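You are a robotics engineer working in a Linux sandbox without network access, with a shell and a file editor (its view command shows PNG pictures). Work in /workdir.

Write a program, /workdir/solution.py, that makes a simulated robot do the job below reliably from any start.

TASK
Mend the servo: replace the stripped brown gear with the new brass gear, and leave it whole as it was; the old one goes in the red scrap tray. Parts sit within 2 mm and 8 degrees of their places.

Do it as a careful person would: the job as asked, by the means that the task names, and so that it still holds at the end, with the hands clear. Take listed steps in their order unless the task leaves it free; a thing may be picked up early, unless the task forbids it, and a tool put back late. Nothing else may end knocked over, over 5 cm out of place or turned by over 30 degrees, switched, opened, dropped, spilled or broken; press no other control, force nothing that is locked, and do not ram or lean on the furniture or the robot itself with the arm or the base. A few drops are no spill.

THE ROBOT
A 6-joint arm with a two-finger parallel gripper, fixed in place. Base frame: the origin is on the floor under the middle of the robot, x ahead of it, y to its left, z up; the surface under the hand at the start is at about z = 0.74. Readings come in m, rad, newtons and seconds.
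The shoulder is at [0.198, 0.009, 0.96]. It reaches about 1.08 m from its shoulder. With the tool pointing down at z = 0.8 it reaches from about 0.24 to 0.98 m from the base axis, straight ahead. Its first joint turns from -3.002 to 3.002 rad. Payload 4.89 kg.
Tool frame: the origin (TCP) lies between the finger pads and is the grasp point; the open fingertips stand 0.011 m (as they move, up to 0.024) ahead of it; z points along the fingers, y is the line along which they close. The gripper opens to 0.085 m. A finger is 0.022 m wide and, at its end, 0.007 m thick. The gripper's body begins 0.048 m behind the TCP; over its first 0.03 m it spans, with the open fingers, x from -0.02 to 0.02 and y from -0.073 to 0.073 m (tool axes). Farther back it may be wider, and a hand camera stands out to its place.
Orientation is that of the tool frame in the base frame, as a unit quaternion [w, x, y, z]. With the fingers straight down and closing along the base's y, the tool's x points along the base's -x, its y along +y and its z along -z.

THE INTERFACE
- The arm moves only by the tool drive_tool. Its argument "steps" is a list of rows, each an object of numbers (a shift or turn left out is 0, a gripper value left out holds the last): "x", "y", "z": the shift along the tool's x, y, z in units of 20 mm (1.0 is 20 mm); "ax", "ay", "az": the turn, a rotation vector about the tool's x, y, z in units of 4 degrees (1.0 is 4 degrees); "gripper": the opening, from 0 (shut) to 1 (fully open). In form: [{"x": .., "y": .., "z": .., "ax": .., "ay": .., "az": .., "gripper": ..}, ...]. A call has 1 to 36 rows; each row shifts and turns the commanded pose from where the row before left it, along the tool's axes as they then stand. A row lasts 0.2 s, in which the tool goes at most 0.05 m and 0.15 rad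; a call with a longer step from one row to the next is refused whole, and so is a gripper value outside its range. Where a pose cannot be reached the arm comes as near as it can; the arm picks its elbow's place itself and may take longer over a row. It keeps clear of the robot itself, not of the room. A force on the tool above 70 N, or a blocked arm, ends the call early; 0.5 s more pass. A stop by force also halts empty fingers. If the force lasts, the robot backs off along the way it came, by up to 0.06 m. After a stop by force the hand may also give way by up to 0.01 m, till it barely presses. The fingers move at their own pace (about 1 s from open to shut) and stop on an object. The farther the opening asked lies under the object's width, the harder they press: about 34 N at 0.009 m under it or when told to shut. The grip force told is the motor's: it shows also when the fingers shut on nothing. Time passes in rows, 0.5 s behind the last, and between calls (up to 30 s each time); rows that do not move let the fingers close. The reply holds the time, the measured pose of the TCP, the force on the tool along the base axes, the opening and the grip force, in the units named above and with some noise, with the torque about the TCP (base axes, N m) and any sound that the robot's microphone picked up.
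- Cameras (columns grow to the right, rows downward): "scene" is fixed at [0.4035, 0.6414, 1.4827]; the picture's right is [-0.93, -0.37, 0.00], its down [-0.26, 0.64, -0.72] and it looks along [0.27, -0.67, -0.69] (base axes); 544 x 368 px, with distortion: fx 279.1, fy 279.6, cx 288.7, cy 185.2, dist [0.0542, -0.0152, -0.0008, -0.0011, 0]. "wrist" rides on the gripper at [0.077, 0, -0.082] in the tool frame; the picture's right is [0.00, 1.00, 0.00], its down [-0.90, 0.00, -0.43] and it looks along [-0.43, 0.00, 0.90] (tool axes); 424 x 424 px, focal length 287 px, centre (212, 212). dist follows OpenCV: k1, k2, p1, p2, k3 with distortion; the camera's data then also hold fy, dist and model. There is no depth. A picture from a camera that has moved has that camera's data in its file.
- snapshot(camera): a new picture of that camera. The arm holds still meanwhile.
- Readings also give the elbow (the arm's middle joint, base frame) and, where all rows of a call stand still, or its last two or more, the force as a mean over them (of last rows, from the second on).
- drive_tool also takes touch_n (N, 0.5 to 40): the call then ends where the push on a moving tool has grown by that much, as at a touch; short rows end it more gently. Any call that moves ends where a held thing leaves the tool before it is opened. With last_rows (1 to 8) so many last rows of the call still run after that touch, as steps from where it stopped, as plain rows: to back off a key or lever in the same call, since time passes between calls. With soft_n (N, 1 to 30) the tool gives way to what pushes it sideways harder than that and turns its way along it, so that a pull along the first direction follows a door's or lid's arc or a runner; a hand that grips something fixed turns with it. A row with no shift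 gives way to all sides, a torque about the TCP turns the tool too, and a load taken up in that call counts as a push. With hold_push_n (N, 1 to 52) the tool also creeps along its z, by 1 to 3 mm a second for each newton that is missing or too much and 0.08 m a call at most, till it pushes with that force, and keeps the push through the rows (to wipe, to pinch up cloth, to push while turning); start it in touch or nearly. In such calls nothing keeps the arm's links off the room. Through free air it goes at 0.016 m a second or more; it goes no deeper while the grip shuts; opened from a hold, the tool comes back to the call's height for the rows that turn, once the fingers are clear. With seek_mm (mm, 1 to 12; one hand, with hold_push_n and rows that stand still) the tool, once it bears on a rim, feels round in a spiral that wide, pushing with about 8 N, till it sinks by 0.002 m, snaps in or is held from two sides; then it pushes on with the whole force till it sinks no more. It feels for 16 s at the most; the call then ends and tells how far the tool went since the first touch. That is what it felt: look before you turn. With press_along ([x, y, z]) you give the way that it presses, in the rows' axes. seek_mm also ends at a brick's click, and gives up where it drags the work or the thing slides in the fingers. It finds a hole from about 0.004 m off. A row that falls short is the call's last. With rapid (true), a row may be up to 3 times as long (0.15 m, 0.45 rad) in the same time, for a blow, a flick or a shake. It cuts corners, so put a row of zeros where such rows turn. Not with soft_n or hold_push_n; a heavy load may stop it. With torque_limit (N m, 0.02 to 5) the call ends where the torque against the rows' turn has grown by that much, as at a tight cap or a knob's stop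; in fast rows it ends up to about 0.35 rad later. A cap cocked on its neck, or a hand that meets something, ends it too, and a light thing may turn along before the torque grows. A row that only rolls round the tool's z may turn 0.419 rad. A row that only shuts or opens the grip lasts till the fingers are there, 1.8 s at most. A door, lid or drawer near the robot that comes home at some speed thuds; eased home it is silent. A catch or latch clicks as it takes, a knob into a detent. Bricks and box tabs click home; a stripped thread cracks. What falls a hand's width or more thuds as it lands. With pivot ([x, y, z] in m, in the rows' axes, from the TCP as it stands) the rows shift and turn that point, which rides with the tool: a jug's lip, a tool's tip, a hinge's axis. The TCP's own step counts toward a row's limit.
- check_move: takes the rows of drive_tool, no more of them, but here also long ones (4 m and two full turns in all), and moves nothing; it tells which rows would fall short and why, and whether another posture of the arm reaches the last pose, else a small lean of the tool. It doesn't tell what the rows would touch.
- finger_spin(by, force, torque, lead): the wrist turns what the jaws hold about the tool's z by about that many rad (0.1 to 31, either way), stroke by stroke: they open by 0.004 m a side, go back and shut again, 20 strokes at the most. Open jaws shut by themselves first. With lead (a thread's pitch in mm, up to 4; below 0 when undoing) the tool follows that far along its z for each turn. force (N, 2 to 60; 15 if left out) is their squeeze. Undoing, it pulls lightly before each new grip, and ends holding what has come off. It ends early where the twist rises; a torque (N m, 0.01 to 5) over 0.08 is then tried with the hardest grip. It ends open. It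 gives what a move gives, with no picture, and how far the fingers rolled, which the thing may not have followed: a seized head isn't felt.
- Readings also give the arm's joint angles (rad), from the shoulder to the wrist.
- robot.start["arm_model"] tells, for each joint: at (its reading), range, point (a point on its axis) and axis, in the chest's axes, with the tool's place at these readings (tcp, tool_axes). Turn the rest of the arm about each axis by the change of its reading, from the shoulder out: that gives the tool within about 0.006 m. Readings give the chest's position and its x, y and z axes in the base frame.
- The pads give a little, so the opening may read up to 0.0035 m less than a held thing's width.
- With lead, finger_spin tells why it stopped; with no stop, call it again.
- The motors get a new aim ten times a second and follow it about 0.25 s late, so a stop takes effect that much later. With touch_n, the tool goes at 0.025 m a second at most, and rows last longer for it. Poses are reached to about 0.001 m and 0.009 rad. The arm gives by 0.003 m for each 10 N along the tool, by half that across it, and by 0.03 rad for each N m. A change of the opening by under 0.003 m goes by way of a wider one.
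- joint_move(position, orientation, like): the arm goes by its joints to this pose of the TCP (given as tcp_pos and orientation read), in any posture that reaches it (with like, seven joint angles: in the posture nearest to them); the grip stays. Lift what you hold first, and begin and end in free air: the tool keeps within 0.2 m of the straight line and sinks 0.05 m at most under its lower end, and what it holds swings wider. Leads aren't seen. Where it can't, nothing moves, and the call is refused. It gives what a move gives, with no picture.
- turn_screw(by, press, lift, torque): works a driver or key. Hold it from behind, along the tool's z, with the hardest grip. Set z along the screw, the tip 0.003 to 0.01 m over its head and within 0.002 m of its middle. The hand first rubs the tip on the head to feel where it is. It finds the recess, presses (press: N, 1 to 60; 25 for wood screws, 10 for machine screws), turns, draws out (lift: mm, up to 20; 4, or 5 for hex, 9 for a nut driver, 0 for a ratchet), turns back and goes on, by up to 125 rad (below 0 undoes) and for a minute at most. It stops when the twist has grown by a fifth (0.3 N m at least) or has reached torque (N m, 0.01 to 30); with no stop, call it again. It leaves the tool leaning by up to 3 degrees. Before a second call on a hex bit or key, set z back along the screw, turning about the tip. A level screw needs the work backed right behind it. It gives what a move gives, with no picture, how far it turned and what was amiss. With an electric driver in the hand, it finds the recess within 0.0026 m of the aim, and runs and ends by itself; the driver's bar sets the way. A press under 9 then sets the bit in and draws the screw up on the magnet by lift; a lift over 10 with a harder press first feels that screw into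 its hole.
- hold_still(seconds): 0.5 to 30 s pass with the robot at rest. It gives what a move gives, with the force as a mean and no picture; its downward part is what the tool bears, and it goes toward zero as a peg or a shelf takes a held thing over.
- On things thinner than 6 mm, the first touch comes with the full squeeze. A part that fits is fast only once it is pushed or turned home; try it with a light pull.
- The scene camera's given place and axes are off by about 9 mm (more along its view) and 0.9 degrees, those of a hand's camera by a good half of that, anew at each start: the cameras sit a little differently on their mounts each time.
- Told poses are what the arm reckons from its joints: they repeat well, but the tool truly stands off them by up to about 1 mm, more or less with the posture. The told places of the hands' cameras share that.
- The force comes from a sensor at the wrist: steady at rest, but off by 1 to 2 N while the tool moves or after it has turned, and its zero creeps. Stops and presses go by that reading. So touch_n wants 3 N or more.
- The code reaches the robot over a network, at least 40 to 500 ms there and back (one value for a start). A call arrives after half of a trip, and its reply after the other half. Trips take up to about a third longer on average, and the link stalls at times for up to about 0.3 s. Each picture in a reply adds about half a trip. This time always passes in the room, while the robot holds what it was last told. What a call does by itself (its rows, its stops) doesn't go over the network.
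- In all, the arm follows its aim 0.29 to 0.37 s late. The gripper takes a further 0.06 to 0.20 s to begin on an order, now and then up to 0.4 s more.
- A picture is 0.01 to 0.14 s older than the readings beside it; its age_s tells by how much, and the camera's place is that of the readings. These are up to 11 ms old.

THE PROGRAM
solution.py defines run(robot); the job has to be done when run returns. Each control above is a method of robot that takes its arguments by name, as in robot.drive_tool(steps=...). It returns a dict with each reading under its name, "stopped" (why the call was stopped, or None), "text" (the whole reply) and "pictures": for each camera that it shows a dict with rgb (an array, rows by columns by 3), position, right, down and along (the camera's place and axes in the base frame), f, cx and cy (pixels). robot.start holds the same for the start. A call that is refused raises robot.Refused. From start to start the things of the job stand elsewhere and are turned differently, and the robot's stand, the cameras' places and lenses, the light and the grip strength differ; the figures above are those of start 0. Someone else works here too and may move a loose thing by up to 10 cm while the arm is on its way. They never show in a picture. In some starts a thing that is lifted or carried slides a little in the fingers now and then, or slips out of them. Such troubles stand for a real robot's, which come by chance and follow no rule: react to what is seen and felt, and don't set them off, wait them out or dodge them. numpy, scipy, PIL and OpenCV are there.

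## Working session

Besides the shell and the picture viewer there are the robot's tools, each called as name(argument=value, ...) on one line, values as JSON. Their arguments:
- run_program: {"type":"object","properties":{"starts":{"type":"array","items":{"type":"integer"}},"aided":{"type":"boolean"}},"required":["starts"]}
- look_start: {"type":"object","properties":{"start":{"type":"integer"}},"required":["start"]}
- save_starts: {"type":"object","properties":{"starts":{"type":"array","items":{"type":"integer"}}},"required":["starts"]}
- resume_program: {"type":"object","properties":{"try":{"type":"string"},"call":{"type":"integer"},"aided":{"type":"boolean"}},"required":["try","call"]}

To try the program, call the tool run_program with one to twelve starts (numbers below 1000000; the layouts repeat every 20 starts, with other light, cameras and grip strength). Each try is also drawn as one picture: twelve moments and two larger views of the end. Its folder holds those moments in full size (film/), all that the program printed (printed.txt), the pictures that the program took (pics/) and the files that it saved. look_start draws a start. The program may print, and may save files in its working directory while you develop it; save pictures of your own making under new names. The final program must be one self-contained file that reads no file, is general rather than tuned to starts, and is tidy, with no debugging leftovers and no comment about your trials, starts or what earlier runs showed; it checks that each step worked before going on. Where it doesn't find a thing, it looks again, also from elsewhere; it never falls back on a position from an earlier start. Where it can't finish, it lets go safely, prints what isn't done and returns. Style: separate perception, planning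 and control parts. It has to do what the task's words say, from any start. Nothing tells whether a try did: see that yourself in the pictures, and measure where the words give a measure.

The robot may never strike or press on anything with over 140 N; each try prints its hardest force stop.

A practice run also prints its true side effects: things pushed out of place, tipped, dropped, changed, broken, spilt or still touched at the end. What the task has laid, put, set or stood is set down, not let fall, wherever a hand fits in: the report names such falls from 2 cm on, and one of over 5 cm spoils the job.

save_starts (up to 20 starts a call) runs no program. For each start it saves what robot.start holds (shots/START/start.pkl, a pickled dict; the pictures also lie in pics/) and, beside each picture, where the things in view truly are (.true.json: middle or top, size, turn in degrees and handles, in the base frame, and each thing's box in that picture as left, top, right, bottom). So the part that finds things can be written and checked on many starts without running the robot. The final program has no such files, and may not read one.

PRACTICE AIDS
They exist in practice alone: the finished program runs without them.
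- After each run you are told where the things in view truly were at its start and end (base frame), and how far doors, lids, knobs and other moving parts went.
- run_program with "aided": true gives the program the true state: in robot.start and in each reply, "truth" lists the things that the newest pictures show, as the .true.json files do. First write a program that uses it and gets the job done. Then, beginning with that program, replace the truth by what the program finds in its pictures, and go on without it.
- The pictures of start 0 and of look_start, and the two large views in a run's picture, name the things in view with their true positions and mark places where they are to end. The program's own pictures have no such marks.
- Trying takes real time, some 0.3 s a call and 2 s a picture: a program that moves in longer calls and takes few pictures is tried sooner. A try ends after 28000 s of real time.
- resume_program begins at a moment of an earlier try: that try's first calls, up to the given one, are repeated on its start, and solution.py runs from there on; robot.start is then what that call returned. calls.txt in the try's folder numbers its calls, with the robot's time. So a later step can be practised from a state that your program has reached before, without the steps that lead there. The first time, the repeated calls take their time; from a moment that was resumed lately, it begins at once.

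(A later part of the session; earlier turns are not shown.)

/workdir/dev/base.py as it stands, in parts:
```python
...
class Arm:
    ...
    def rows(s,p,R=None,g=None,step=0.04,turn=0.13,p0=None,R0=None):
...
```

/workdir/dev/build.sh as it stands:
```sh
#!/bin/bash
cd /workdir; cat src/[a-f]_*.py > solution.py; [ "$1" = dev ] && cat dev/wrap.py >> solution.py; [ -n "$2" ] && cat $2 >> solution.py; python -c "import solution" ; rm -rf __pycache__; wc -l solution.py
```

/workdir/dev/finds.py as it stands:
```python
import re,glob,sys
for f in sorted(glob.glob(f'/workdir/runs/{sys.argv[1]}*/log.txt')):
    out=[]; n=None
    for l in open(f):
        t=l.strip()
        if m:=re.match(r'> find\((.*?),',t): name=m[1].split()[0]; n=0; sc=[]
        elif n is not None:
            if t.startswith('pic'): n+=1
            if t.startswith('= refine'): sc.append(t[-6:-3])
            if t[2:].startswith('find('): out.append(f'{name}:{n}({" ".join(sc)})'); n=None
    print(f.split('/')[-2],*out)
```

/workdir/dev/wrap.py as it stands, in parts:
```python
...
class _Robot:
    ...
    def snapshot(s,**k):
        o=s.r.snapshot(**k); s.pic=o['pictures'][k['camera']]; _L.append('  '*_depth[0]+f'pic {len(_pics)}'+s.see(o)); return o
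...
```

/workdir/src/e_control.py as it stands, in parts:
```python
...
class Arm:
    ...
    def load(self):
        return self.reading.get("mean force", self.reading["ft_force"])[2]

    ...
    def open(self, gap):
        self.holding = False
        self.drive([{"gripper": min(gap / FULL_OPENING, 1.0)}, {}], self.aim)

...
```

run_program(starts=[3,16,2,11,14], aided=true)

```text
start 3: the program ran to its end; ended at 577 s after 316 calls; force stops 0; side effects: none; picture: runs/029_start3/film.png
truly, at the start (base frame, m): servo in its vice middle [0.271, 0.493, 0.779], turned -44.0 degrees; new brass gear middle [0.316, 0.612, 0.746], turned -106.0 degrees; black gear cover middle [0.271, 0.493, 0.808], turned -44.0 degrees; red servo wheel middle [0.259, 0.505, 0.829], turned -44.0 degrees; white servo tray middle [0.54, 0.554, 0.749], turned 3.0 degrees; red scrap tray middle [0.122, 0.592, 0.755], turned 0.0 degrees
truly, at the end (base frame, m): servo in its vice middle [0.27, 0.493, 0.779], turned -44.0 degrees; grey output gear middle [0.259, 0.504, 0.819], turned -44.0 degrees; black gear cover middle [0.27, 0.493, 0.808], turned -44.0 degrees; red servo wheel middle [0.259, 0.504, 0.829], turned -44.0 degrees; stripped brown gear middle [0.122, 0.592, 0.75], turned 78.0 degrees; scrap tray top [0.122, 0.592, 0.744], turned 0.0 degrees; red scrap tray middle [0.122, 0.592, 0.755], turned 0.0 degrees; servo leaflet middle [0.312, 0.804, 0.873], turned 4.0 degrees
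The servo is mended and the brown gear is in the scrap tray.
TRUTH ok; 76 pics cpu 16; MOVE servo; check_servo(); MOVE servo; check_servo(); MOVE scrap tray; check_tray(); MOVE servo; check_servo(); MOVE servo; check_servo()

start 16: the program ran to its end; ended at 712 s after 332 calls; force stops 0; side effects: none; picture: runs/029_start16/film.png
truly, at the start (base frame, m): servo in its vice middle [0.289, 0.577, 0.779], turned 1.0 degrees; new brass gear middle [0.369, 0.482, 0.746], turned -108.0 degrees; black gear cover middle [0.289, 0.577, 0.808], turned 1.0 degrees; red servo wheel middle [0.273, 0.577, 0.829], turned 1.0 degrees; scrap tray top [0.11, 0.599, 0.744], turned -35.0 degrees; red scrap tray middle [0.11, 0.599, 0.755], turned -35.0 degrees; servo leaflet middle [0.313, 0.817, 0.873], turned 1.0 degrees; teal junior t-shirt middle [-0.249, 0.566, 0.778], its own corners (two of the hem, then the upper outer ends) [[-0.226, 0.559, 0.773], [-0.247, 0.592, 0.746], [-0.273, 0.507, 0.745], [-0.309, 0.662, 0.745]], the middle of its top edge [-0.318, 0.581, 0.746], 17% lying open
truly, at the end (base frame, m): servo in its vice middle [0.289, 0.577, 0.779], turned 1.0 degrees; black gear cover middle [0.289, 0.577, 0.808], turned 1.0 degrees; red servo wheel middle [0.273, 0.577, 0.829], turned 2.0 degrees; stripped brown gear middle [0.11, 0.598, 0.75], turned 80.0 degrees; scrap tray top [0.11, 0.599, 0.744], turned -35.0 degrees; red scrap tray middle [0.11, 0.599, 0.755], turned -35.0 degrees; servo leaflet middle [0.313, 0.817, 0.873], turned 1.0 degrees
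The servo is mended and the brown gear is in the scrap tray.
TRUTH ok; 84 pics cpu 20; MOVE servo; check_servo(); MOVE servo; check_servo(); MOVE scrap tray; check_tray(); MOVE servo; check_servo(); MOVE servo; check_servo(); measure(wheel)

start 2: the program ran to its end; ended at 564 s after 327 calls; force stops 0; side effects: none; picture: runs/029_start2/film.png
truly, at the start (base frame, m): servo in its vice middle [0.679, -0.308, 0.779], turned -61.0 degrees; new brass gear middle [0.583, -0.209, 0.746], turned -81.0 degrees; black gear cover middle [0.679, -0.308, 0.808], turned -61.0 degrees; red servo wheel middle [0.671, -0.294, 0.829], turned -61.0 degrees; scrap tray top [0.609, -0.042, 0.744], turned -77.0 degrees; teal junior t-shirt middle [0.616, 0.299, 0.778], its own corners (two of the hem, then the upper outer ends) [[0.609, 0.276, 0.773], [0.642, 0.297, 0.746], [0.557, 0.323, 0.745], [0.712, 0.36, 0.745]], the middle of its top edge [0.631, 0.369, 0.746], 17% lying open; white laundry tub middle [0.61, 0.31, 0.775], turned 0.0 degrees; red scrap tray middle [0.609, -0.042, 0.755], turned -77.0 degrees
truly, at the end (base frame, m): servo in its vice middle [0.679, -0.308, 0.779], turned -61.0 degrees; black gear cover middle [0.679, -0.308, 0.808], turned -61.0 degrees; red servo wheel middle [0.671, -0.294, 0.829], turned -61.0 degrees; stripped brown gear middle [0.609, -0.042, 0.75], turned -4.0 degrees; scrap tray top [0.609, -0.042, 0.744], turned -77.0 degrees; red scrap tray middle [0.609, -0.042, 0.755], turned -77.0 degrees; servo leaflet middle [0.865, -0.26, 0.873], turned -90.0 degrees
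The servo is mended and the brown gear is in the scrap tray.
TRUTH ok; 61 pics cpu 12; DROP wheel True tilt 0; DROP cover False tilt 0; DROP output gear False tilt 0; DROP brown gear False tilt 0

start 11: the program ran to its end; ended at 655 s after 373 calls; force stops 0; side effects: none; picture: runs/029_start11/film.png
truly, at the start (base frame, m): servo in its vice middle [0.534, -0.283, 0.779], turned -48.0 degrees; new brass gear middle [0.665, -0.228, 0.746], turned 177.0 degrees; black gear cover middle [0.534, -0.283, 0.808], turned -48.0 degrees; red servo wheel middle [0.523, -0.271, 0.829], turned -48.0 degrees; scrap tray top [0.603, -0.067, 0.744], turned -84.0 degrees; red scrap tray middle [0.603, -0.067, 0.755], turned -84.0 degrees; white servo tray middle [0.615, -0.515, 0.749], turned -90.0 degrees
truly, at the end (base frame, m): servo in its vice middle [0.533, -0.283, 0.779], turned -48.0 degrees; grey output gear middle [0.523, -0.271, 0.819], turned -47.0 degrees; black gear cover middle [0.533, -0.283, 0.808], turned -47.0 degrees; red servo wheel middle [0.523, -0.271, 0.829], turned -47.0 degrees; stripped brown gear middle [0.604, -0.066, 0.75], turned -9.0 degrees; scrap tray top [0.603, -0.067, 0.744], turned -84.0 degrees; red scrap tray middle [0.603, -0.067, 0.755], turned -84.0 degrees; servo leaflet middle [0.85, -0.268, 0.873], turned -93.0 degrees
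The servo is mended and the brown gear is in the scrap tray.
TRUTH ok; 70 pics cpu 13; DROP wheel False tilt 0; DROP cover False tilt 0; DROP output gear False tilt 0; DROP brown gear True tilt 0; UNSCRAPPED; measure(wheel)

start 14: the program ran to its end; ended at 666 s after 350 calls; force stops 0; side effects: none; picture: runs/029_start14/film.png
truly, at the start (base frame, m): servo in its vice middle [0.605, -0.206, 0.779], turned -75.0 degrees; new brass gear middle [0.579, -0.373, 0.746], turned 14.0 degrees; black gear cover middle [0.605, -0.206, 0.808], turned -75.0 degrees; red servo wheel middle [0.601, -0.19, 0.829], turned -75.0 degrees; scrap tray top [0.681, -0.043, 0.744], turned -82.0 degrees
truly, at the end (base frame, m): servo in its vice middle [0.604, -0.205, 0.779], turned -75.0 degrees; grey output gear middle [0.601, -0.189, 0.819], turned -75.0 degrees; black gear cover middle [0.604, -0.205, 0.808], turned -76.0 degrees; red servo wheel middle [0.6, -0.19, 0.829], turned -75.0 degrees; stripped brown gear middle [0.683, -0.042, 0.75], turned -3.0 degrees; scrap tray top [0.681, -0.043, 0.744], turned -82.0 degrees; red scrap tray middle [0.681, -0.043, 0.755], turned -82.0 degrees; servo leaflet middle [0.903, -0.254, 0.873], turned -86.0 degrees
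The servo is mended and the brown gear is in the scrap tray.
TRUTH ok; 64 pics cpu 11; DROP wheel False tilt 0; DROP cover True tilt 0; DROP output gear False tilt 0; DROP brown gear False tilt 0; sight_seat(wheel)
```

```bash
cd /workdir && grep -B6 "held_pose.*None" runs/029_start14/log.txt | grep -v OPEN_S | cut -c1-190; awk '/> fit\(wheel/{f=1} f' runs/029_start16/log.txt | grep "sightings\|refine\|find\|servo \[" | head -14 | cut -c1-220; python dev/finds.py 027 | tail -30
```

```text
    579.9 n8 [619.8 -224.7 894.7]@119.5/0.1 F[0.6 -0.2 0.0] g28.8   |servo [620 -225 877]@-75.0/0
    pic 56
    > check_servo(view56)
    = check_servo(view56) -> True
      = recognise(view56, WHEEL, [619.56 -224.28 869.54]@-75.5/0.1, 0.0050, 0.4189, 0.0010) -> ([620.03 -225.58 871.38]@-75.7/0.1, 0.9669)
    = held_pose(view56, WHEEL, [0.04 0.00 24.94]@-165.0/0.0) -> None
        602.9 n15 [226.7 473.1 799.6]@-163.6/0.2 F[0.0 0.1 -0.5] g40.8   |servo [180 531 745]@-7.0/0
        = refine (view69, view70) WHEEL [224.52 468.16 752.04]@23.6/0.0 -> ([224.94 468.75 751.79]@24.3/0.0, 0.0577)
      > find_loose(wheel)
        > find(wheel, ([0.226 0.473 0.740], [0.407 0.386 0.740], [0.046 0.559 0.740], [0.161 0.337 0.740], [0.360 0.520 0.740], [0.179 0.606 0.740]))
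          = sightings(view71, wheel, 0.7402, 0.0040) -> ([583.65 958.31 740.81]@-11.4/0.0, [425.11 780.99 740.88]@2.3/0.0)
          = refine (view72, view73) WHEEL [424.22 766.15 753.18]@-2.7/0.0 -> ([425.16 769.38 753.03]@-4.0/0.0, 0.0718)
          = sightings(view74, wheel, 0.7402, 0.0040) -> ([179.59 532.78 738.49]@-6.4/0.0)
          = refine (view75, view76) WHEEL [180.18 531.66 739.46]@-7.3/0.0 -> ([180.21 531.67 739.40]@-7.4/0.0, 0.8838)
        = find(wheel, ([0.226 0.473 0.740], [0.407 0.386 0.740], [0.046 0.559 0.740], [0.161 0.337 0.740], [0.360 0.520 0.740], [0.179 0.606 0.740])) -> [180.21 531.67 739.40]@-7.4/0.0
      = find_loose(wheel) -> None
        = refine (view77, view78) WHEEL [180.44 531.08 739.96]@-7.5/0.0 -> ([180.54 531.02 739.86]@-7.5/0.0, 0.8936)
    662.9 n4 [180.2 531.1 774.2]@142.7/0.1 F[-0.1 -0.1 -0.6] g30.0   |servo [180 531 755]@-7.0/1
    665.0 n5 [180.0 530.3 894.7]@142.7/0.0 F[0.2 -0.2 0.1] g30.0   |servo [180 530 875]@-7.0/1
    667.6 n8 [308.0 558.1 894.1]@151.2/0.2 F[-0.1 -0.1 -0.3] g30.0   |servo [308 558 875]@1.0/1
027_start20016 servo:3(.92) scrap:3(.94) brass:3(.94)
027_start21017 servo:3(.89) scrap:3(.96) brass:3(.97)
027_start22018 servo:3(.88) scrap:3(.97) brass:3(.95)
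027_start23019 servo:3(.88) scrap:3(.93) brass:3(.74) brass:3(.84)
027_start24000 servo:3(.92) scrap:3(.94) brass:3(.98) cover:3(.97)
027_start25001 servo:3(.93) scrap:3(.93) brass:3(.97)
027_start26002 servo:3(.87) scrap:3(.92) brass:3(.95)
027_start27003 servo:3(.92) scrap:3(.96) brass:3(.91)
027_start28004 servo:3(.92) scrap:3(.93) brass:3(.95) wheel:3(.91)
027_start29005 servo:3(.85) scrap:3(.94) brass:3(.96) cover:3(.88)
027_start30006 servo:3(.81) scrap:3(.94) brass:3(.97)
027_start31007 servo:3(.96) scrap:3(.97) brass:3(.96)
```

```bash
cd /workdir && dev/build.sh && awk 'length>120' solution.py; grep -n "open(\|truth\|pickle\|print(" solution.py; grep -n "#" solution.py | grep -v "====" | cut -c1-150; md5sum solution.py; cp solution.py dev/final_v2.py
```

```text
1216 solution.py
824:    def open(self, gap):
931:        self.arm.open(0)
1103:        arm.open(part.width + FINGER_ROOM)
1117:            arm.open(part.width + FINGER_ROOM)
1129:        self.arm.open(part.width + FINGER_ROOM)
1141:        self.arm.open(part.width + FINGER_ROOM)
1213:        print("The servo is mended and the brown gear is in the scrap tray.")
1215:        print(f"Stopped: {reason}. Not done: {'; '.join(step[0] for step in steps)}.")
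20:# Geometry
118:# Which colour mix is stronger inside an outline than outside it; ANY takes any contrast.
121:# An outline shows always, or only where the wall that it bounds faces to or from the camera.
130:    size: float             # half the width of what it bounds
133:    blur: float = 0.5       # how sharply it shows, in pixels
134:    share: float = 1.0      # how much it counts among the thing's outlines
184:# The things of the job
267:    tint: callable          # the colour measure by which it stands out from what is around it
272:    seat: tuple             # where its foot belongs on the servo (mm)
273:    tips: tuple             # where the fingertips go, from its foot (mm)
274:    width: float            # between the fingers there
275:    entry: float            # how high over its seat it first meets the servo
276:    clear: float            # how high over its seat it is free to move sideways
277:    slack: float            # how far off its seat's height it may appear and still be home
278:    push: float = 3.5       # the force that takes it home (N)
279:    grip_turn: float = 0.0  # of the fingers about its axis
296:# Perception
299:FULL_CONTRAST = 0.08    # colour slope per pixel, as a share of the brightness, of a clear edge
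300:WIDEST_SEARCH = 60      # pixels
301:GOOD_FIT = 0.65         # the score from which a shape counts as found
302:FAIR_FIT = 0.55         # the score that is enough where the shape is expected
591:# Planning
594:CARRY_HEIGHT = 0.145        # of the TCP over the table: a held part clears the servo
595:OVERVIEW_HEIGHT = 0.34      # the hand clears all that stands on the table
596:HOVER = 35 * MM             # how high over a grasp the hand stops to look
597:FINGER_ROOM = 12 * MM       # how much wider than a part the fingers open
598:NUDGES = [np.zeros(3), *MM * heading(np.array([0, 180, 90, 270]) * DEG)]    # of the aim, for each try at a seat
606:        self.poses = {}     # of what stands by itself
700:# Control
836:# The job
1001:        self.held = None        # the part in the hand
1002:        self.grip = None        # its pose in the tool frame
1003:        self.rest = None        # where it can be laid aside
1004:        self.misses = 0         # grasps that have failed in a row
1005:        self.home = None        # the part that was last felt to go home
1029:    # Checks
1056:    # Actions
1094:    # Handling
a1ba088d90ec3b0d6180a94fb047fd6d  solution.py
```

run_program(starts=[410008,421029,432050,443071,454092,465113,476134,487155,498176,509197,520218,531239])

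```text
start 410008: the program ran to its end; ended at 491 s after 278 calls; force stops 0; side effects: none; picture: runs/030_start410008/film.png
truly, at the start (base frame, m): servo in its vice middle [0.248, 0.634, 0.779], turned -8.0 degrees; new brass gear middle [0.327, 0.509, 0.746], turned -57.0 degrees; black gear cover middle [0.248, 0.634, 0.808], turned -8.0 degrees; red servo wheel middle [0.232, 0.636, 0.829], turned -8.0 degrees; scrap tray top [0.295, 0.379, 0.744], turned 90.0 degrees; red scrap tray middle [0.295, 0.379, 0.755], turned 90.0 degrees; white servo tray middle [0.597, 0.575, 0.749], turned -4.0 degrees
truly, at the end (base frame, m): servo in its vice middle [0.248, 0.634, 0.779], turned -8.0 degrees; black gear cover middle [0.248, 0.634, 0.808], turned -8.0 degrees; red servo wheel middle [0.232, 0.636, 0.829], turned -7.0 degrees; stripped brown gear middle [0.295, 0.379, 0.75], turned 52.0 degrees; scrap tray top [0.295, 0.379, 0.744], turned 90.0 degrees; red scrap tray middle [0.295, 0.379, 0.755], turned 90.0 degrees
The servo is mended and the brown gear is in the scrap tray.

start 421029: the program ran to its end; ended at 604 s after 321 calls; force stops 0; side effects: none; picture: runs/030_start421029/film.png
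truly, at the start (base frame, m): servo in its vice middle [0.677, -0.277, 0.779], turned -85.0 degrees; new brass gear middle [0.631, -0.472, 0.75], turned -48.0 degrees; black gear cover middle [0.677, -0.277, 0.808], turned -85.0 degrees; red servo wheel middle [0.676, -0.261, 0.829], turned -85.0 degrees; scrap tray top [0.7, -0.097, 0.744], turned -80.0 degrees; white servo tray middle [0.652, -0.517, 0.749], turned -95.0 degrees
truly, at the end (base frame, m): servo in its vice middle [0.677, -0.277, 0.779], turned -85.0 degrees; black gear cover middle [0.677, -0.277, 0.808], turned -85.0 degrees; red servo wheel middle [0.676, -0.261, 0.829], turned -85.0 degrees; stripped brown gear middle [0.7, -0.098, 0.75], turned -8.0 degrees; scrap tray top [0.7, -0.097, 0.744], turned -80.0 degrees; red scrap tray middle [0.7, -0.097, 0.755], turned -80.0 degrees; servo leaflet middle [0.907, -0.2, 0.873], turned -90.0 degrees
The servo is mended and the brown gear is in the scrap tray.

start 432050: the program ran to its end; ended at 604 s after 293 calls; force stops 0; side effects: none; picture: runs/030_start432050/film.png
truly, at the start (base frame, m): servo in its vice middle [0.372, 0.566, 0.779], turned -41.0 degrees; new brass gear middle [0.533, 0.416, 0.746], turned -163.0 degrees; black gear cover middle [0.372, 0.566, 0.808], turned -41.0 degrees; red servo wheel middle [0.36, 0.577, 0.829], turned -41.0 degrees; scrap tray top [0.152, 0.566, 0.744], turned 16.0 degrees
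truly, at the end (base frame, m): servo in its vice middle [0.372, 0.566, 0.779], turned -41.0 degrees; black gear cover middle [0.372, 0.566, 0.808], turned -41.0 degrees; red servo wheel middle [0.359, 0.577, 0.829], turned -41.0 degrees; stripped brown gear middle [0.152, 0.566, 0.75], turned 75.0 degrees; scrap tray top [0.152, 0.566, 0.744], turned 16.0 degrees; red scrap tray middle [0.152, 0.566, 0.755], turned 16.0 degrees; servo leaflet middle [0.315, 0.819, 0.873], turned 1.0 degrees
The servo is mended and the brown gear is in the scrap tray.

start 443071: the program ran to its end; ended at 515 s after 291 calls; force stops 0; side effects: none; picture: runs/030_start443071/film.png
truly, at the start (base frame, m): servo in its vice middle [0.534, -0.283, 0.779], turned -48.0 degrees; new brass gear middle [0.665, -0.229, 0.746], turned 177.0 degrees; grey output gear middle [0.523, -0.271, 0.819], turned -48.0 degrees; black gear cover middle [0.534, -0.283, 0.808], turned -48.0 degrees; red servo wheel middle [0.523, -0.271, 0.829], turned -48.0 degrees; scrap tray top [0.603, -0.067, 0.744], turned -84.0 degrees; white servo tray middle [0.615, -0.515, 0.749], turned -90.0 degrees; red scrap tray middle [0.603, -0.067, 0.755], turned -84.0 degrees; servo leaflet middle [0.849, -0.269, 0.873], turned -93.0 degrees
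truly, at the end (base frame, m): servo in its vice middle [0.534, -0.283, 0.779], turned -48.0 degrees; grey output gear middle [0.523, -0.272, 0.819], turned -47.0 degrees; black gear cover middle [0.534, -0.283, 0.808], turned -48.0 degrees; red servo wheel middle [0.523, -0.271, 0.829], turned -48.0 degrees; stripped brown gear middle [0.603, -0.068, 0.75], turned -7.0 degrees; scrap tray top [0.604, -0.067, 0.744], turned -84.0 degrees; red scrap tray middle [0.604, -0.067, 0.755], turned -84.0 degrees; servo leaflet middle [0.849, -0.269, 0.873], turned -93.0 degrees
The servo is mended and the brown gear is in the scrap tray.

start 454092: the program ran to its end; ended at 529 s after 276 calls; force stops 0; side effects: none; picture: runs/030_start454092/film.png
truly, at the start (base frame, m): servo in its vice middle [0.661, -0.272, 0.779], turned -108.0 degrees; new brass gear middle [0.663, -0.154, 0.746], turned -43.0 degrees; black gear cover middle [0.661, -0.272, 0.808], turned -108.0 degrees; red servo wheel middle [0.666, -0.257, 0.829], turned -108.0 degrees; scrap tray top [0.776, -0.096, 0.744], turned -103.0 degrees; red scrap tray middle [0.776, -0.096, 0.755], turned -103.0 degrees; servo leaflet middle [0.962, -0.299, 0.873], turned -88.0 degrees
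truly, at the end (base frame, m): servo in its vice middle [0.661, -0.272, 0.779], turned -108.0 degrees; grey output gear middle [0.666, -0.257, 0.819], turned -108.0 degrees; black gear cover middle [0.661, -0.272, 0.808], turned -108.0 degrees; red servo wheel middle [0.666, -0.256, 0.829], turned -108.0 degrees; stripped brown gear middle [0.776, -0.095, 0.75], turned -7.0 degrees; scrap tray top [0.776, -0.096, 0.744], turned -103.0 degrees; red scrap tray middle [0.776, -0.096, 0.755], turned -103.0 degrees; servo leaflet middle [0.962, -0.299, 0.873], turned -88.0 degrees
The servo is mended and the brown gear is in the scrap tray.

start 465113: the program ran to its end; ended at 488 s after 282 calls; force stops 0; side effects: none; picture: runs/030_start465113/film.png
truly, at the start (base frame, m): servo in its vice middle [0.634, -0.299, 0.779], turned -115.0 degrees; new brass gear middle [0.553, -0.588, 0.75], turned -26.0 degrees; black gear cover middle [0.634, -0.299, 0.808], turned -115.0 degrees; red servo wheel middle [0.64, -0.285, 0.829], turned -115.0 degrees; scrap tray top [0.625, -0.132, 0.744], turned -113.0 degrees
truly, at the end (base frame, m): servo in its vice middle [0.634, -0.299, 0.779], turned -115.0 degrees; black gear cover middle [0.634, -0.299, 0.808], turned -115.0 degrees; red servo wheel middle [0.64, -0.285, 0.829], turned -115.0 degrees; stripped brown gear middle [0.626, -0.132, 0.75], turned -12.0 degrees; scrap tray top [0.626, -0.132, 0.744], turned -113.0 degrees; red scrap tray middle [0.626, -0.132, 0.755], turned -113.0 degrees; servo leaflet middle [0.856, -0.245, 0.873], turned -89.0 degrees
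The servo is mended and the brown gear is in the scrap tray.

start 476134: the program ran to its end; ended at 493 s after 282 calls; force stops 0; side effects: none; picture: runs/030_start476134/film.png
truly, at the start (base frame, m): servo in its vice middle [0.605, -0.206, 0.779], turned -75.0 degrees; new brass gear middle [0.579, -0.373, 0.746], turned 14.0 degrees; black gear cover middle [0.605, -0.206, 0.808], turned -75.0 degrees; red servo wheel middle [0.601, -0.19, 0.829], turned -75.0 degrees; scrap tray top [0.681, -0.043, 0.744], turned -82.0 degrees
truly, at the end (base frame, m): servo in its vice middle [0.605, -0.205, 0.779], turned -75.0 degrees; grey output gear middle [0.6, -0.19, 0.819], turned -76.0 degrees; black gear cover middle [0.605, -0.205, 0.808], turned -75.0 degrees; red servo wheel middle [0.601, -0.19, 0.829], turned -75.0 degrees; stripped brown gear middle [0.681, -0.043, 0.75], turned -4.0 degrees; scrap tray top [0.681, -0.043, 0.744], turned -82.0 degrees; red scrap tray middle [0.681, -0.043, 0.755], turned -82.0 degrees; servo leaflet middle [0.903, -0.254, 0.873], turned -86.0 degrees
The servo is mended and the brown gear is in the scrap tray.

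start 487155: the program ran to its end; ended at 539 s after 276 calls; force stops 0; side effects: none; picture: runs/030_start487155/film.png
truly, at the start (base frame, m): servo in its vice middle [0.526, -0.296, 0.779], turned -84.0 degrees; new brass gear middle [0.635, -0.374, 0.746], turned 135.0 degrees; black gear cover middle [0.526, -0.296, 0.808], turned -84.0 degrees; red servo wheel middle [0.525, -0.28, 0.829], turned -84.0 degrees; scrap tray top [0.659, -0.269, 0.744], turned -13.0 degrees; red scrap tray middle [0.659, -0.269, 0.755], turned -13.0 degrees; white servo tray middle [0.607, -0.533, 0.749], turned -89.0 degrees; servo leaflet middle [0.849, -0.256, 0.873], turned -91.0 degrees
truly, at the end (base frame, m): servo in its vice middle [0.526, -0.296, 0.779], turned -84.0 degrees; grey output gear middle [0.525, -0.28, 0.819], turned -84.0 degrees; black gear cover middle [0.526, -0.296, 0.808], turned -84.0 degrees; red servo wheel middle [0.525, -0.28, 0.829], turned -84.0 degrees; stripped brown gear middle [0.66, -0.269, 0.75], turned -22.0 degrees; scrap tray top [0.659, -0.269, 0.744], turned -13.0 degrees; servo leaflet middle [0.849, -0.256, 0.873], turned -91.0 degrees; red scrap tray middle [0.659, -0.269, 0.755], turned -13.0 degrees; white servo tray middle [0.607, -0.533, 0.749], turned -89.0 degrees
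The servo is mended and the brown gear is in the scrap tray.

start 498176: the program ran to its end; ended at 558 s after 281 calls; force stops 0; side effects: none; picture: runs/030_start498176/film.png
truly, at the start (base frame, m): servo in its vice middle [0.288, 0.577, 0.779], turned 1.0 degrees; new brass gear middle [0.368, 0.482, 0.746], turned -108.0 degrees; black gear cover middle [0.288, 0.577, 0.808], turned 1.0 degrees; red servo wheel middle [0.272, 0.577, 0.829], turned 1.0 degrees; scrap tray top [0.11, 0.599, 0.744], turned -35.0 degrees
truly, at the end (base frame, m): servo in its vice middle [0.288, 0.578, 0.779], turned 1.0 degrees; black gear cover middle [0.288, 0.578, 0.808], turned 1.0 degrees; red servo wheel middle [0.272, 0.577, 0.829], turned 1.0 degrees; stripped brown gear middle [0.109, 0.599, 0.75], turned 80.0 degrees; scrap tray top [0.11, 0.599, 0.744], turned -35.0 degrees; red scrap tray middle [0.11, 0.599, 0.755], turned -35.0 degrees; servo leaflet middle [0.313, 0.817, 0.873], turned 1.0 degrees
The servo is mended and the brown gear is in the scrap tray.

start 509197: the program ran to its end; ended at 480 s after 287 calls; force stops 0; side effects: none; picture: runs/030_start509197/film.png
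truly, at the start (base frame, m): servo in its vice middle [0.274, 0.509, 0.779], turned 10.0 degrees; new brass gear middle [0.511, 0.406, 0.746], turned -44.0 degrees; grey output gear middle [0.258, 0.506, 0.819], turned 10.0 degrees; black gear cover middle [0.274, 0.509, 0.808], turned 10.0 degrees; red servo wheel middle [0.258, 0.506, 0.829], turned 10.0 degrees; scrap tray top [0.125, 0.629, 0.744], turned 0.0 degrees; red scrap tray middle [0.125, 0.629, 0.755], turned 0.0 degrees; servo leaflet middle [0.303, 0.808, 0.873], turned 0.0 degrees; white servo tray middle [0.564, 0.579, 0.749], turned -3.0 degrees
truly, at the end (base frame, m): servo in its vice middle [0.273, 0.509, 0.779], turned 10.0 degrees; grey output gear middle [0.257, 0.506, 0.819], turned 10.0 degrees; black gear cover middle [0.273, 0.509, 0.808], turned 11.0 degrees; red servo wheel middle [0.258, 0.506, 0.829], turned 11.0 degrees; stripped brown gear middle [0.125, 0.629, 0.75], turned 79.0 degrees; scrap tray top [0.125, 0.63, 0.744], turned 0.0 degrees; red scrap tray middle [0.125, 0.63, 0.755], turned 0.0 degrees; servo leaflet middle [0.303, 0.808, 0.873], turned 0.0 degrees
The servo is mended and the brown gear is in the scrap tray.

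start 520218: the program ran to its end; ended at 520 s after 291 calls; force stops 0; side effects: none; picture: runs/030_start520218/film.png
truly, at the start (base frame, m): servo in its vice middle [0.632, -0.258, 0.779], turned -134.0 degrees; new brass gear middle [0.605, -0.517, 0.75], turned -150.0 degrees; black gear cover middle [0.632, -0.258, 0.808], turned -134.0 degrees; red servo wheel middle [0.643, -0.246, 0.829], turned -134.0 degrees; scrap tray top [0.664, -0.046, 0.744], turned -98.0 degrees; white servo tray middle [0.681, -0.53, 0.749], turned -88.0 degrees
truly, at the end (base frame, m): servo in its vice middle [0.632, -0.257, 0.779], turned -134.0 degrees; black gear cover middle [0.632, -0.257, 0.808], turned -134.0 degrees; red servo wheel middle [0.643, -0.246, 0.829], turned -134.0 degrees; stripped brown gear middle [0.665, -0.045, 0.75], turned -4.0 degrees; scrap tray top [0.664, -0.046, 0.744], turned -98.0 degrees; red scrap tray middle [0.664, -0.046, 0.755], turned -98.0 degrees; servo leaflet middle [0.914, -0.193, 0.873], turned -91.0 degrees
The servo is mended and the brown gear is in the scrap tray.

start 531239: the program ran to its end; ended at 473 s after 269 calls; force stops 0; side effects: none; picture: runs/030_start531239/film.png
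truly, at the start (base frame, m): servo in its vice middle [0.552, -0.39, 0.779], turned -44.0 degrees; new brass gear middle [0.443, -0.648, 0.746], turned -70.0 degrees; black gear cover middle [0.552, -0.39, 0.808], turned -44.0 degrees; red servo wheel middle [0.541, -0.379, 0.829], turned -44.0 degrees; scrap tray top [0.621, -0.211, 0.744], turned -66.0 degrees; red scrap tray middle [0.621, -0.211, 0.755], turned -66.0 degrees
truly, at the end (base frame, m): servo in its vice middle [0.552, -0.39, 0.779], turned -44.0 degrees; black gear cover middle [0.552, -0.39, 0.808], turned -44.0 degrees; red servo wheel middle [0.541, -0.379, 0.829], turned -44.0 degrees; stripped brown gear middle [0.621, -0.21, 0.75], turned -31.0 degrees; scrap tray top [0.621, -0.211, 0.744], turned -66.0 degrees; red scrap tray middle [0.621, -0.211, 0.755], turned -66.0 degrees; servo leaflet middle [0.865, -0.455, 0.873], turned -92.0 degrees
The servo is mended and the brown gear is in the scrap tray.
```

```bash
cd /workdir && python - <<'E'
import glob,cv2,numpy as np
ims=[]
for r in sorted(glob.glob('runs/030_*')):
    fs=sorted(glob.glob(r+'/pics/*wrist.png')); print(r,len(fs))
    k=-14 if len(fs)==57 else None
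    if k is None:
        import json
        P=[np.array(json.load(open(f[:-3]+'json'))['position']) for f in fs]
        twin=[i for i in range(len(P)-1) if np.linalg.norm(P[i]-P[i+1])<0.006]
        k=twin[-3]+1
    im=cv2.resize(cv2.imread(fs[k])[110:290,122:302],(300,300),interpolation=cv2.INTER_CUBIC); cv2.putText(im,r[14:],(4,18),0,0.6,(0,255,0),2); ims.append(im)
cv2.imwrite('/tmp/v.png',np.vstack([np.hstack(ims[i:i+4]) for i in(0,4,8)]))
E
```

```text
runs/030_start410008 60
runs/030_start421029 59
runs/030_start432050 57
runs/030_start443071 62
runs/030_start454092 57
runs/030_start465113 57
runs/030_start476134 59
runs/030_start487155 57
runs/030_start498176 57
runs/030_start509197 57
runs/030_start520218 62
runs/030_start531239 57
```

View /tmp/v.png

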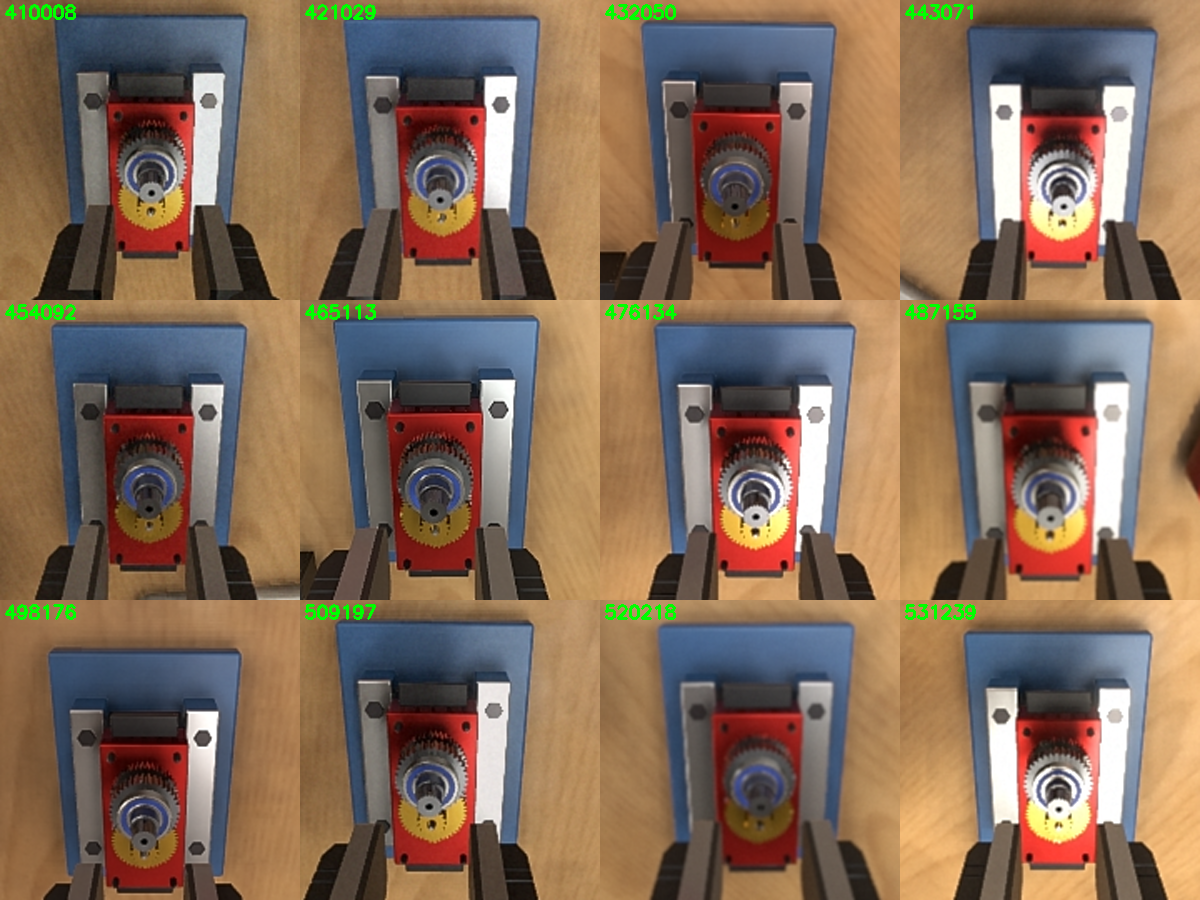

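```bash
cd /workdir && python - <<'E'
import glob,cv2,numpy as np,json,difflib
def seq(r):
    fs=sorted(glob.glob(f'runs/030_start{r}/pics/*wrist.png')); z=[json.load(open(f[:-3]+'json'))['position'][2] for f in fs]
    return fs,''.join('H' if x>1.1 else 'm' if x>0.93 else 'l' for x in z)
_,ref=seq(454092); print('ref   ',ref); rows=[]
for r in(410008,421029,443071,476134,520218):
    fs,s=seq(r); print(r,s); i=[a==b for a,b in zip(s[1:],ref[1:])].index(False)+1
    i-= 4 if r in(410008,421029,476134) else 2
    row=[]
    for f in fs[i:i+7]:
        im=cv2.resize(cv2.imread(f),(230,230),interpolation=cv2.INTER_AREA); cv2.putText(im,f'{r} '+f.split('/')[-1][:3],(2,14),0,0.5,(0,255,0),1); row.append(im)
    rows.append(np.hstack(row))
cv2.imwrite('/tmp/v.png',np.vstack(rows))
E
```

```text
ref    HHHHmmmmmmmHHHHHHHmmlHmmlHmmlmmHmlmmmmmlmmmmmlmmmmmlmmmmH
410008 mHHHmmmmmmmHHHHHHHHHHmmlHmmlHmmlmmHmlmmmmmlmmmmmlmmmmmlmmmmH
421029 mHHHmmmmmmmHHHHHHHmmlHmmlHmmlmmHmlmmmmmlmmmmmmmlmmmmmlmmmmH
443071 mHHHmmmmmmmHHHHHHHmmlHmmlHmmlmmHmlHHHmlmmmmmlmmmmmlmmmmmlmmmmH
476134 HHHHmmmmmmmHHHHHHHmmlHmmlHmmlmmHmlmmmmmlmlmmmmmlmmmmmlmmmmH
520218 mHHHmmmmmmmHHHHHHHmmlHmmlHmmlmmHmlmmmmmlmmmmmlHHHmlmmmmmlmmmmH
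```

View /tmp/v.png

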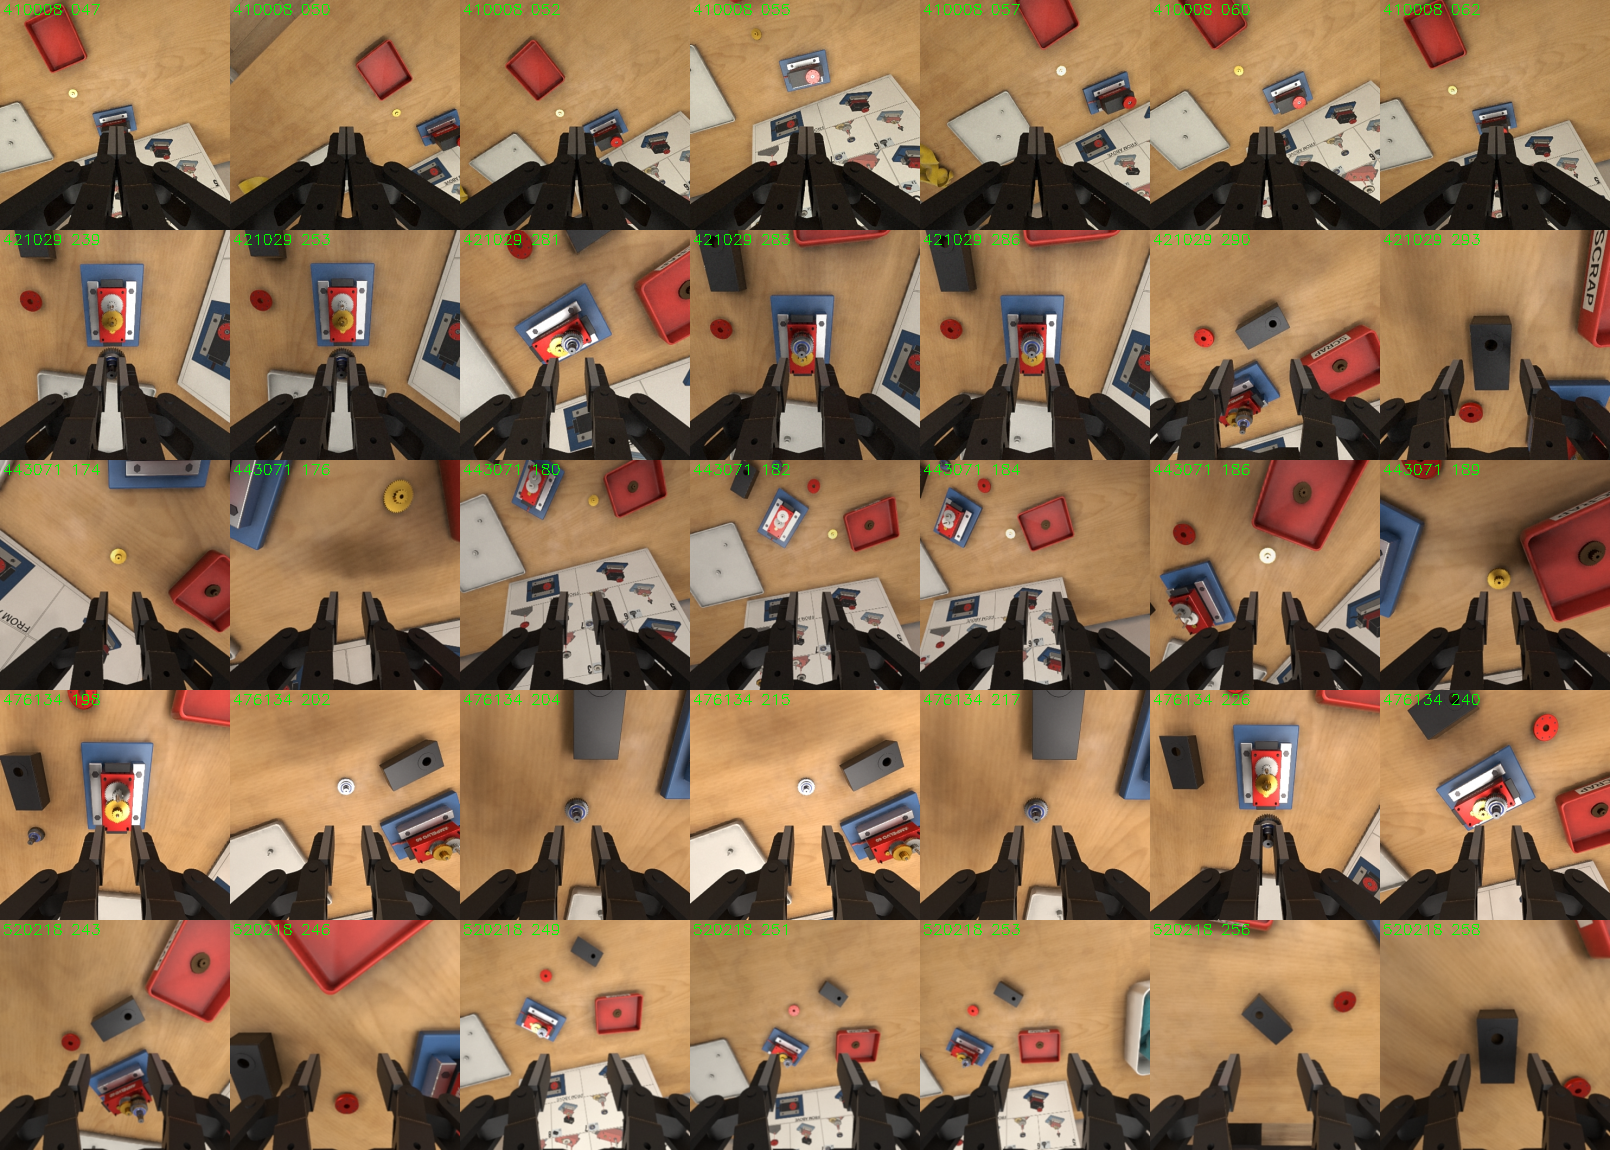

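```bash
cd /workdir && awk '{d=$2-p; p=$2; if($4=="snapshot")n++; if(n>=39&&n<=43) printf "%s:%.1f%s ", $1,d,($4=="snapshot"?"P":"")}' runs/030_start421029/calls.txt; echo; echo; awk '{d=$2-p; p=$2; if($4=="snapshot")n++; if(n>=39&&n<=40) printf "%s:%.1f%s ", $1,d,($4=="snapshot"?"P":"")}' runs/030_start476134/calls.txt
cat > solution.py <<'E'
def run(robot):
    s=robot.start
    print({k:s.get(k) for k in('tcp_pos','ft_force','mean force','finger_gap','stopped','heard')})
    for t in robot.snapshot(camera='wrist')['truth']:
        if any(w in t['name'] for w in('output','bearing','brass','vice')): print(t['name'],t['centre'],t['foot_top_z'],t['tilt'])
E
```

```text
180:0.1P 181:1.6 182:1.6 183:3.0 184:1.8 185:1.9 186:1.8 187:2.2 188:0.1P 189:2.3 190:1.6 191:4.0 192:1.4 193:1.4 194:1.4 195:1.0 196:8.8 197:1.8 198:1.2 199:2.0 200:0.1P 201:2.2 202:1.7 203:2.0 204:1.4 205:3.1 206:1.4 207:1.4 208:1.0 209:8.2 210:1.8 211:1.2 212:2.0 213:0.2P 214:2.1 215:1.7 216:1.6 217:1.6 218:1.6 219:1.6 220:1.6 221:1.6 222:1.6 223:1.6 224:2.0 225:1.4 226:2.7 227:1.4 228:1.5 229:1.4 230:1.5 231:1.4 232:1.4 233:1.0 234:17.4 235:2.0 236:1.8 237:1.0 238:3.5 239:0.1P 240:3.5 

170:0.0P 171:1.6 172:2.9 173:1.7 174:1.8 175:0.7 176:1.8 177:1.1 178:1.5 179:3.3 180:0.1P 181:3.9 
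```

resume_program(try="030_start421029", call=195, aided=true)

```text
start 421029: the program ran to its end; ended at 361 s after 1 calls; force stops 0; side effects: servo output is still touched; picture: runs/031_start421029/film.png
truly, at the start (base frame, m): servo in its vice middle [0.677, -0.277, 0.779], turned -85.0 degrees; new brass gear middle [0.631, -0.472, 0.75], turned -48.0 degrees; black gear cover middle [0.677, -0.277, 0.808], turned -85.0 degrees; red servo wheel middle [0.676, -0.261, 0.829], turned -85.0 degrees; scrap tray top [0.7, -0.097, 0.744], turned -80.0 degrees; white servo tray middle [0.652, -0.517, 0.749], turned -95.0 degrees
truly, at the end (base frame, m): servo in its vice middle [0.677, -0.277, 0.779], turned -85.0 degrees; silver second gear middle [0.676, -0.261, 0.803], turned -85.0 degrees; new brass gear middle [0.678, -0.278, 0.808], turned -97.0 degrees; grey output gear middle [0.676, -0.261, 0.819], turned -85.0 degrees; ball bearing middle [0.676, -0.261, 0.816], turned -85.0 degrees; black gear cover middle [0.577, -0.184, 0.754], turned -85.0 degrees; red servo wheel middle [0.558, -0.275, 0.745], turned -85.0 degrees; stripped brown gear middle [0.7, -0.098, 0.75], turned -8.0 degrees; red scrap tray middle [0.7, -0.097, 0.755], turned -80.0 degrees; servo leaflet middle [0.907, -0.2, 0.873], turned -90.0 degrees; white servo tray middle [0.652, -0.517, 0.749], turned -95.0 degrees
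{'tcp_pos': [0.6758, -0.2613, 0.8432], 'ft_force': [0.7, -0.5, 0.2], 'mean force': None, 'finger_gap': 0.0096, 'stopped': None, 'heard': None}
servo in its vice [0.677, -0.277, 0.779] [0.74, 0.818] 0
new brass gear [0.678, -0.278, 0.808] [0.802, 0.814] 0
grey output gear [0.676, -0.261, 0.819] [0.807, 0.832] 0
ball bearing [0.676, -0.261, 0.816] [0.813, 0.819] 0
```

resume_program(try="030_start421029", call=196, aided=true)

```text
start 421029: the program ran to its end; ended at 369 s after 1 calls; force stops 0; side effects: servo output is still touched; picture: runs/032_start421029/film.png
truly, at the start (base frame, m): servo in its vice middle [0.677, -0.277, 0.779], turned -85.0 degrees; new brass gear middle [0.631, -0.472, 0.75], turned -48.0 degrees; black gear cover middle [0.677, -0.277, 0.808], turned -85.0 degrees; red servo wheel middle [0.676, -0.261, 0.829], turned -85.0 degrees; scrap tray top [0.7, -0.097, 0.744], turned -80.0 degrees; white servo tray middle [0.652, -0.517, 0.749], turned -95.0 degrees
truly, at the end (base frame, m): servo in its vice middle [0.677, -0.277, 0.779], turned -85.0 degrees; silver second gear middle [0.676, -0.261, 0.803], turned -85.0 degrees; new brass gear middle [0.678, -0.278, 0.808], turned -97.0 degrees; grey output gear middle [0.676, -0.261, 0.82], turned -85.0 degrees; ball bearing middle [0.676, -0.261, 0.816], turned -85.0 degrees; black gear cover middle [0.577, -0.184, 0.754], turned -85.0 degrees; red servo wheel middle [0.558, -0.275, 0.745], turned -85.0 degrees; stripped brown gear middle [0.7, -0.098, 0.75], turned -8.0 degrees; red scrap tray middle [0.7, -0.097, 0.755], turned -80.0 degrees; servo leaflet middle [0.907, -0.2, 0.873], turned -90.0 degrees; white servo tray middle [0.652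, -0.517, 0.749], turned -95.0 degrees
{'tcp_pos': [0.6759, -0.2608, 0.8432], 'ft_force': [0.8, -1.6, 0.6], 'mean force': [1.03, -0.01, 2.46], 'finger_gap': 0.0096, 'stopped': 'stopped in row 3: it sank and bears again, or is held from two sides; the commanded pose is now the measured one', 'heard': None}
servo in its vice [0.677, -0.277, 0.779] [0.74, 0.818] 0
new brass gear [0.678, -0.278, 0.808] [0.802, 0.814] 0
grey output gear [0.676, -0.261, 0.82] [0.807, 0.832] 1
ball bearing [0.676, -0.261, 0.816] [0.813, 0.819] 1
```

resume_program(try="030_start421029", call=234, aided=true)

```text
start 421029: the program ran to its end; ended at 452 s after 1 calls; force stops 0; side effects: servo output is still touched; picture: runs/033_start421029/film.png
truly, at the start (base frame, m): servo in its vice middle [0.677, -0.277, 0.779], turned -85.0 degrees; new brass gear middle [0.631, -0.472, 0.75], turned -48.0 degrees; black gear cover middle [0.677, -0.277, 0.808], turned -85.0 degrees; red servo wheel middle [0.676, -0.261, 0.829], turned -85.0 degrees; scrap tray top [0.7, -0.097, 0.744], turned -80.0 degrees; white servo tray middle [0.652, -0.517, 0.749], turned -95.0 degrees
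truly, at the end (base frame, m): servo in its vice middle [0.677, -0.277, 0.779], turned -85.0 degrees; silver second gear middle [0.676, -0.261, 0.803], turned -85.0 degrees; new brass gear middle [0.678, -0.278, 0.808], turned -97.0 degrees; grey output gear middle [0.676, -0.261, 0.819], turned -86.0 degrees; ball bearing middle [0.676, -0.261, 0.816], turned -86.0 degrees; black gear cover middle [0.577, -0.184, 0.754], turned -85.0 degrees; red servo wheel middle [0.558, -0.275, 0.745], turned -85.0 degrees; stripped brown gear middle [0.7, -0.098, 0.75], turned -8.0 degrees; red scrap tray middle [0.7, -0.097, 0.755], turned -80.0 degrees; servo leaflet middle [0.907, -0.2, 0.873], turned -90.0 degrees; white servo tray middle [0.652, -0.517, 0.749], turned -95.0 degrees
{'tcp_pos': [0.6758, -0.262, 0.8431], 'ft_force': [-0.8, 1.0, 2.4], 'mean force': [0.28, 0.2, 2.16], 'finger_gap': 0.0096, 'stopped': None, 'heard': None}
servo in its vice [0.677, -0.277, 0.779] [0.74, 0.818] 0
new brass gear [0.678, -0.278, 0.808] [0.802, 0.814] 0
grey output gear [0.676, -0.261, 0.819] [0.807, 0.832] 0
ball bearing [0.676, -0.261, 0.816] [0.813, 0.819] 0
```

resume_program(try="030_start476134", call=175, aided=true)

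```text
start 476134: the program ran to its end; ended at 315 s after 1 calls; force stops 0; side effects: none; picture: runs/034_start476134/film.png
truly, at the start (base frame, m): servo in its vice middle [0.605, -0.206, 0.779], turned -75.0 degrees; new brass gear middle [0.579, -0.373, 0.746], turned 14.0 degrees; black gear cover middle [0.605, -0.206, 0.808], turned -75.0 degrees; red servo wheel middle [0.601, -0.19, 0.829], turned -75.0 degrees; scrap tray top [0.681, -0.043, 0.744], turned -82.0 degrees
truly, at the end (base frame, m): servo in its vice middle [0.605, -0.206, 0.779], turned -75.0 degrees; grey output gear middle [0.503, -0.311, 0.752], turned -76.0 degrees; ball bearing middle [0.503, -0.311, 0.748], turned -78.0 degrees; black gear cover middle [0.493, -0.221, 0.754], turned -75.0 degrees; white servo tray middle [0.651, -0.526, 0.749], turned -84.0 degrees; red scrap tray middle [0.681, -0.043, 0.755], turned -82.0 degrees; servo leaflet middle [0.903, -0.254, 0.873], turned -86.0 degrees
{'tcp_pos': [0.5028, -0.31, 0.7905], 'ft_force': [-0.7, -0.3, -0.2], 'mean force': None, 'finger_gap': 0.0, 'stopped': 'stopped in row 1: the held thing left the tool; the commanded pose is now the measured one', 'heard': None}
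servo in its vice [0.605, -0.206, 0.779] [0.74, 0.818] 0
new brass gear [0.605, -0.206, 0.808] [0.802, 0.814] 0
grey output gear [0.503, -0.311, 0.752] [0.74, 0.764] 0
ball bearing [0.503, -0.311, 0.748] [0.746, 0.751] 0
```

```bash
cd /workdir && dev/build.sh dev
```

```text
1317 solution.py
```

run_program(starts=[421029], aided=true)

```text
start 421029: the program ran to its end; ended at 578 s after 318 calls; force stops 0; side effects: none; picture: runs/035_start421029/film.png
truly, at the start (base frame, m): servo in its vice middle [0.677, -0.277, 0.779], turned -85.0 degrees; new brass gear middle [0.631, -0.472, 0.75], turned -48.0 degrees; black gear cover middle [0.677, -0.277, 0.808], turned -85.0 degrees; red servo wheel middle [0.676, -0.261, 0.829], turned -85.0 degrees; scrap tray top [0.7, -0.097, 0.744], turned -80.0 degrees; white servo tray middle [0.652, -0.517, 0.749], turned -95.0 degrees
truly, at the end (base frame, m): servo in its vice middle [0.677, -0.277, 0.779], turned -85.0 degrees; black gear cover middle [0.677, -0.277, 0.808], turned -85.0 degrees; red servo wheel middle [0.676, -0.261, 0.829], turned -85.0 degrees; stripped brown gear middle [0.7, -0.097, 0.75], turned -8.0 degrees; scrap tray top [0.7, -0.097, 0.744], turned -80.0 degrees; red scrap tray middle [0.7, -0.097, 0.755], turned -80.0 degrees; servo leaflet middle [0.907, -0.2, 0.873], turned -90.0 degrees
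The servo is mended and the brown gear is in the scrap tray.
TRUTH ok; 64 pics cpu 14; measure(wheel); sight_seat(wheel)
```

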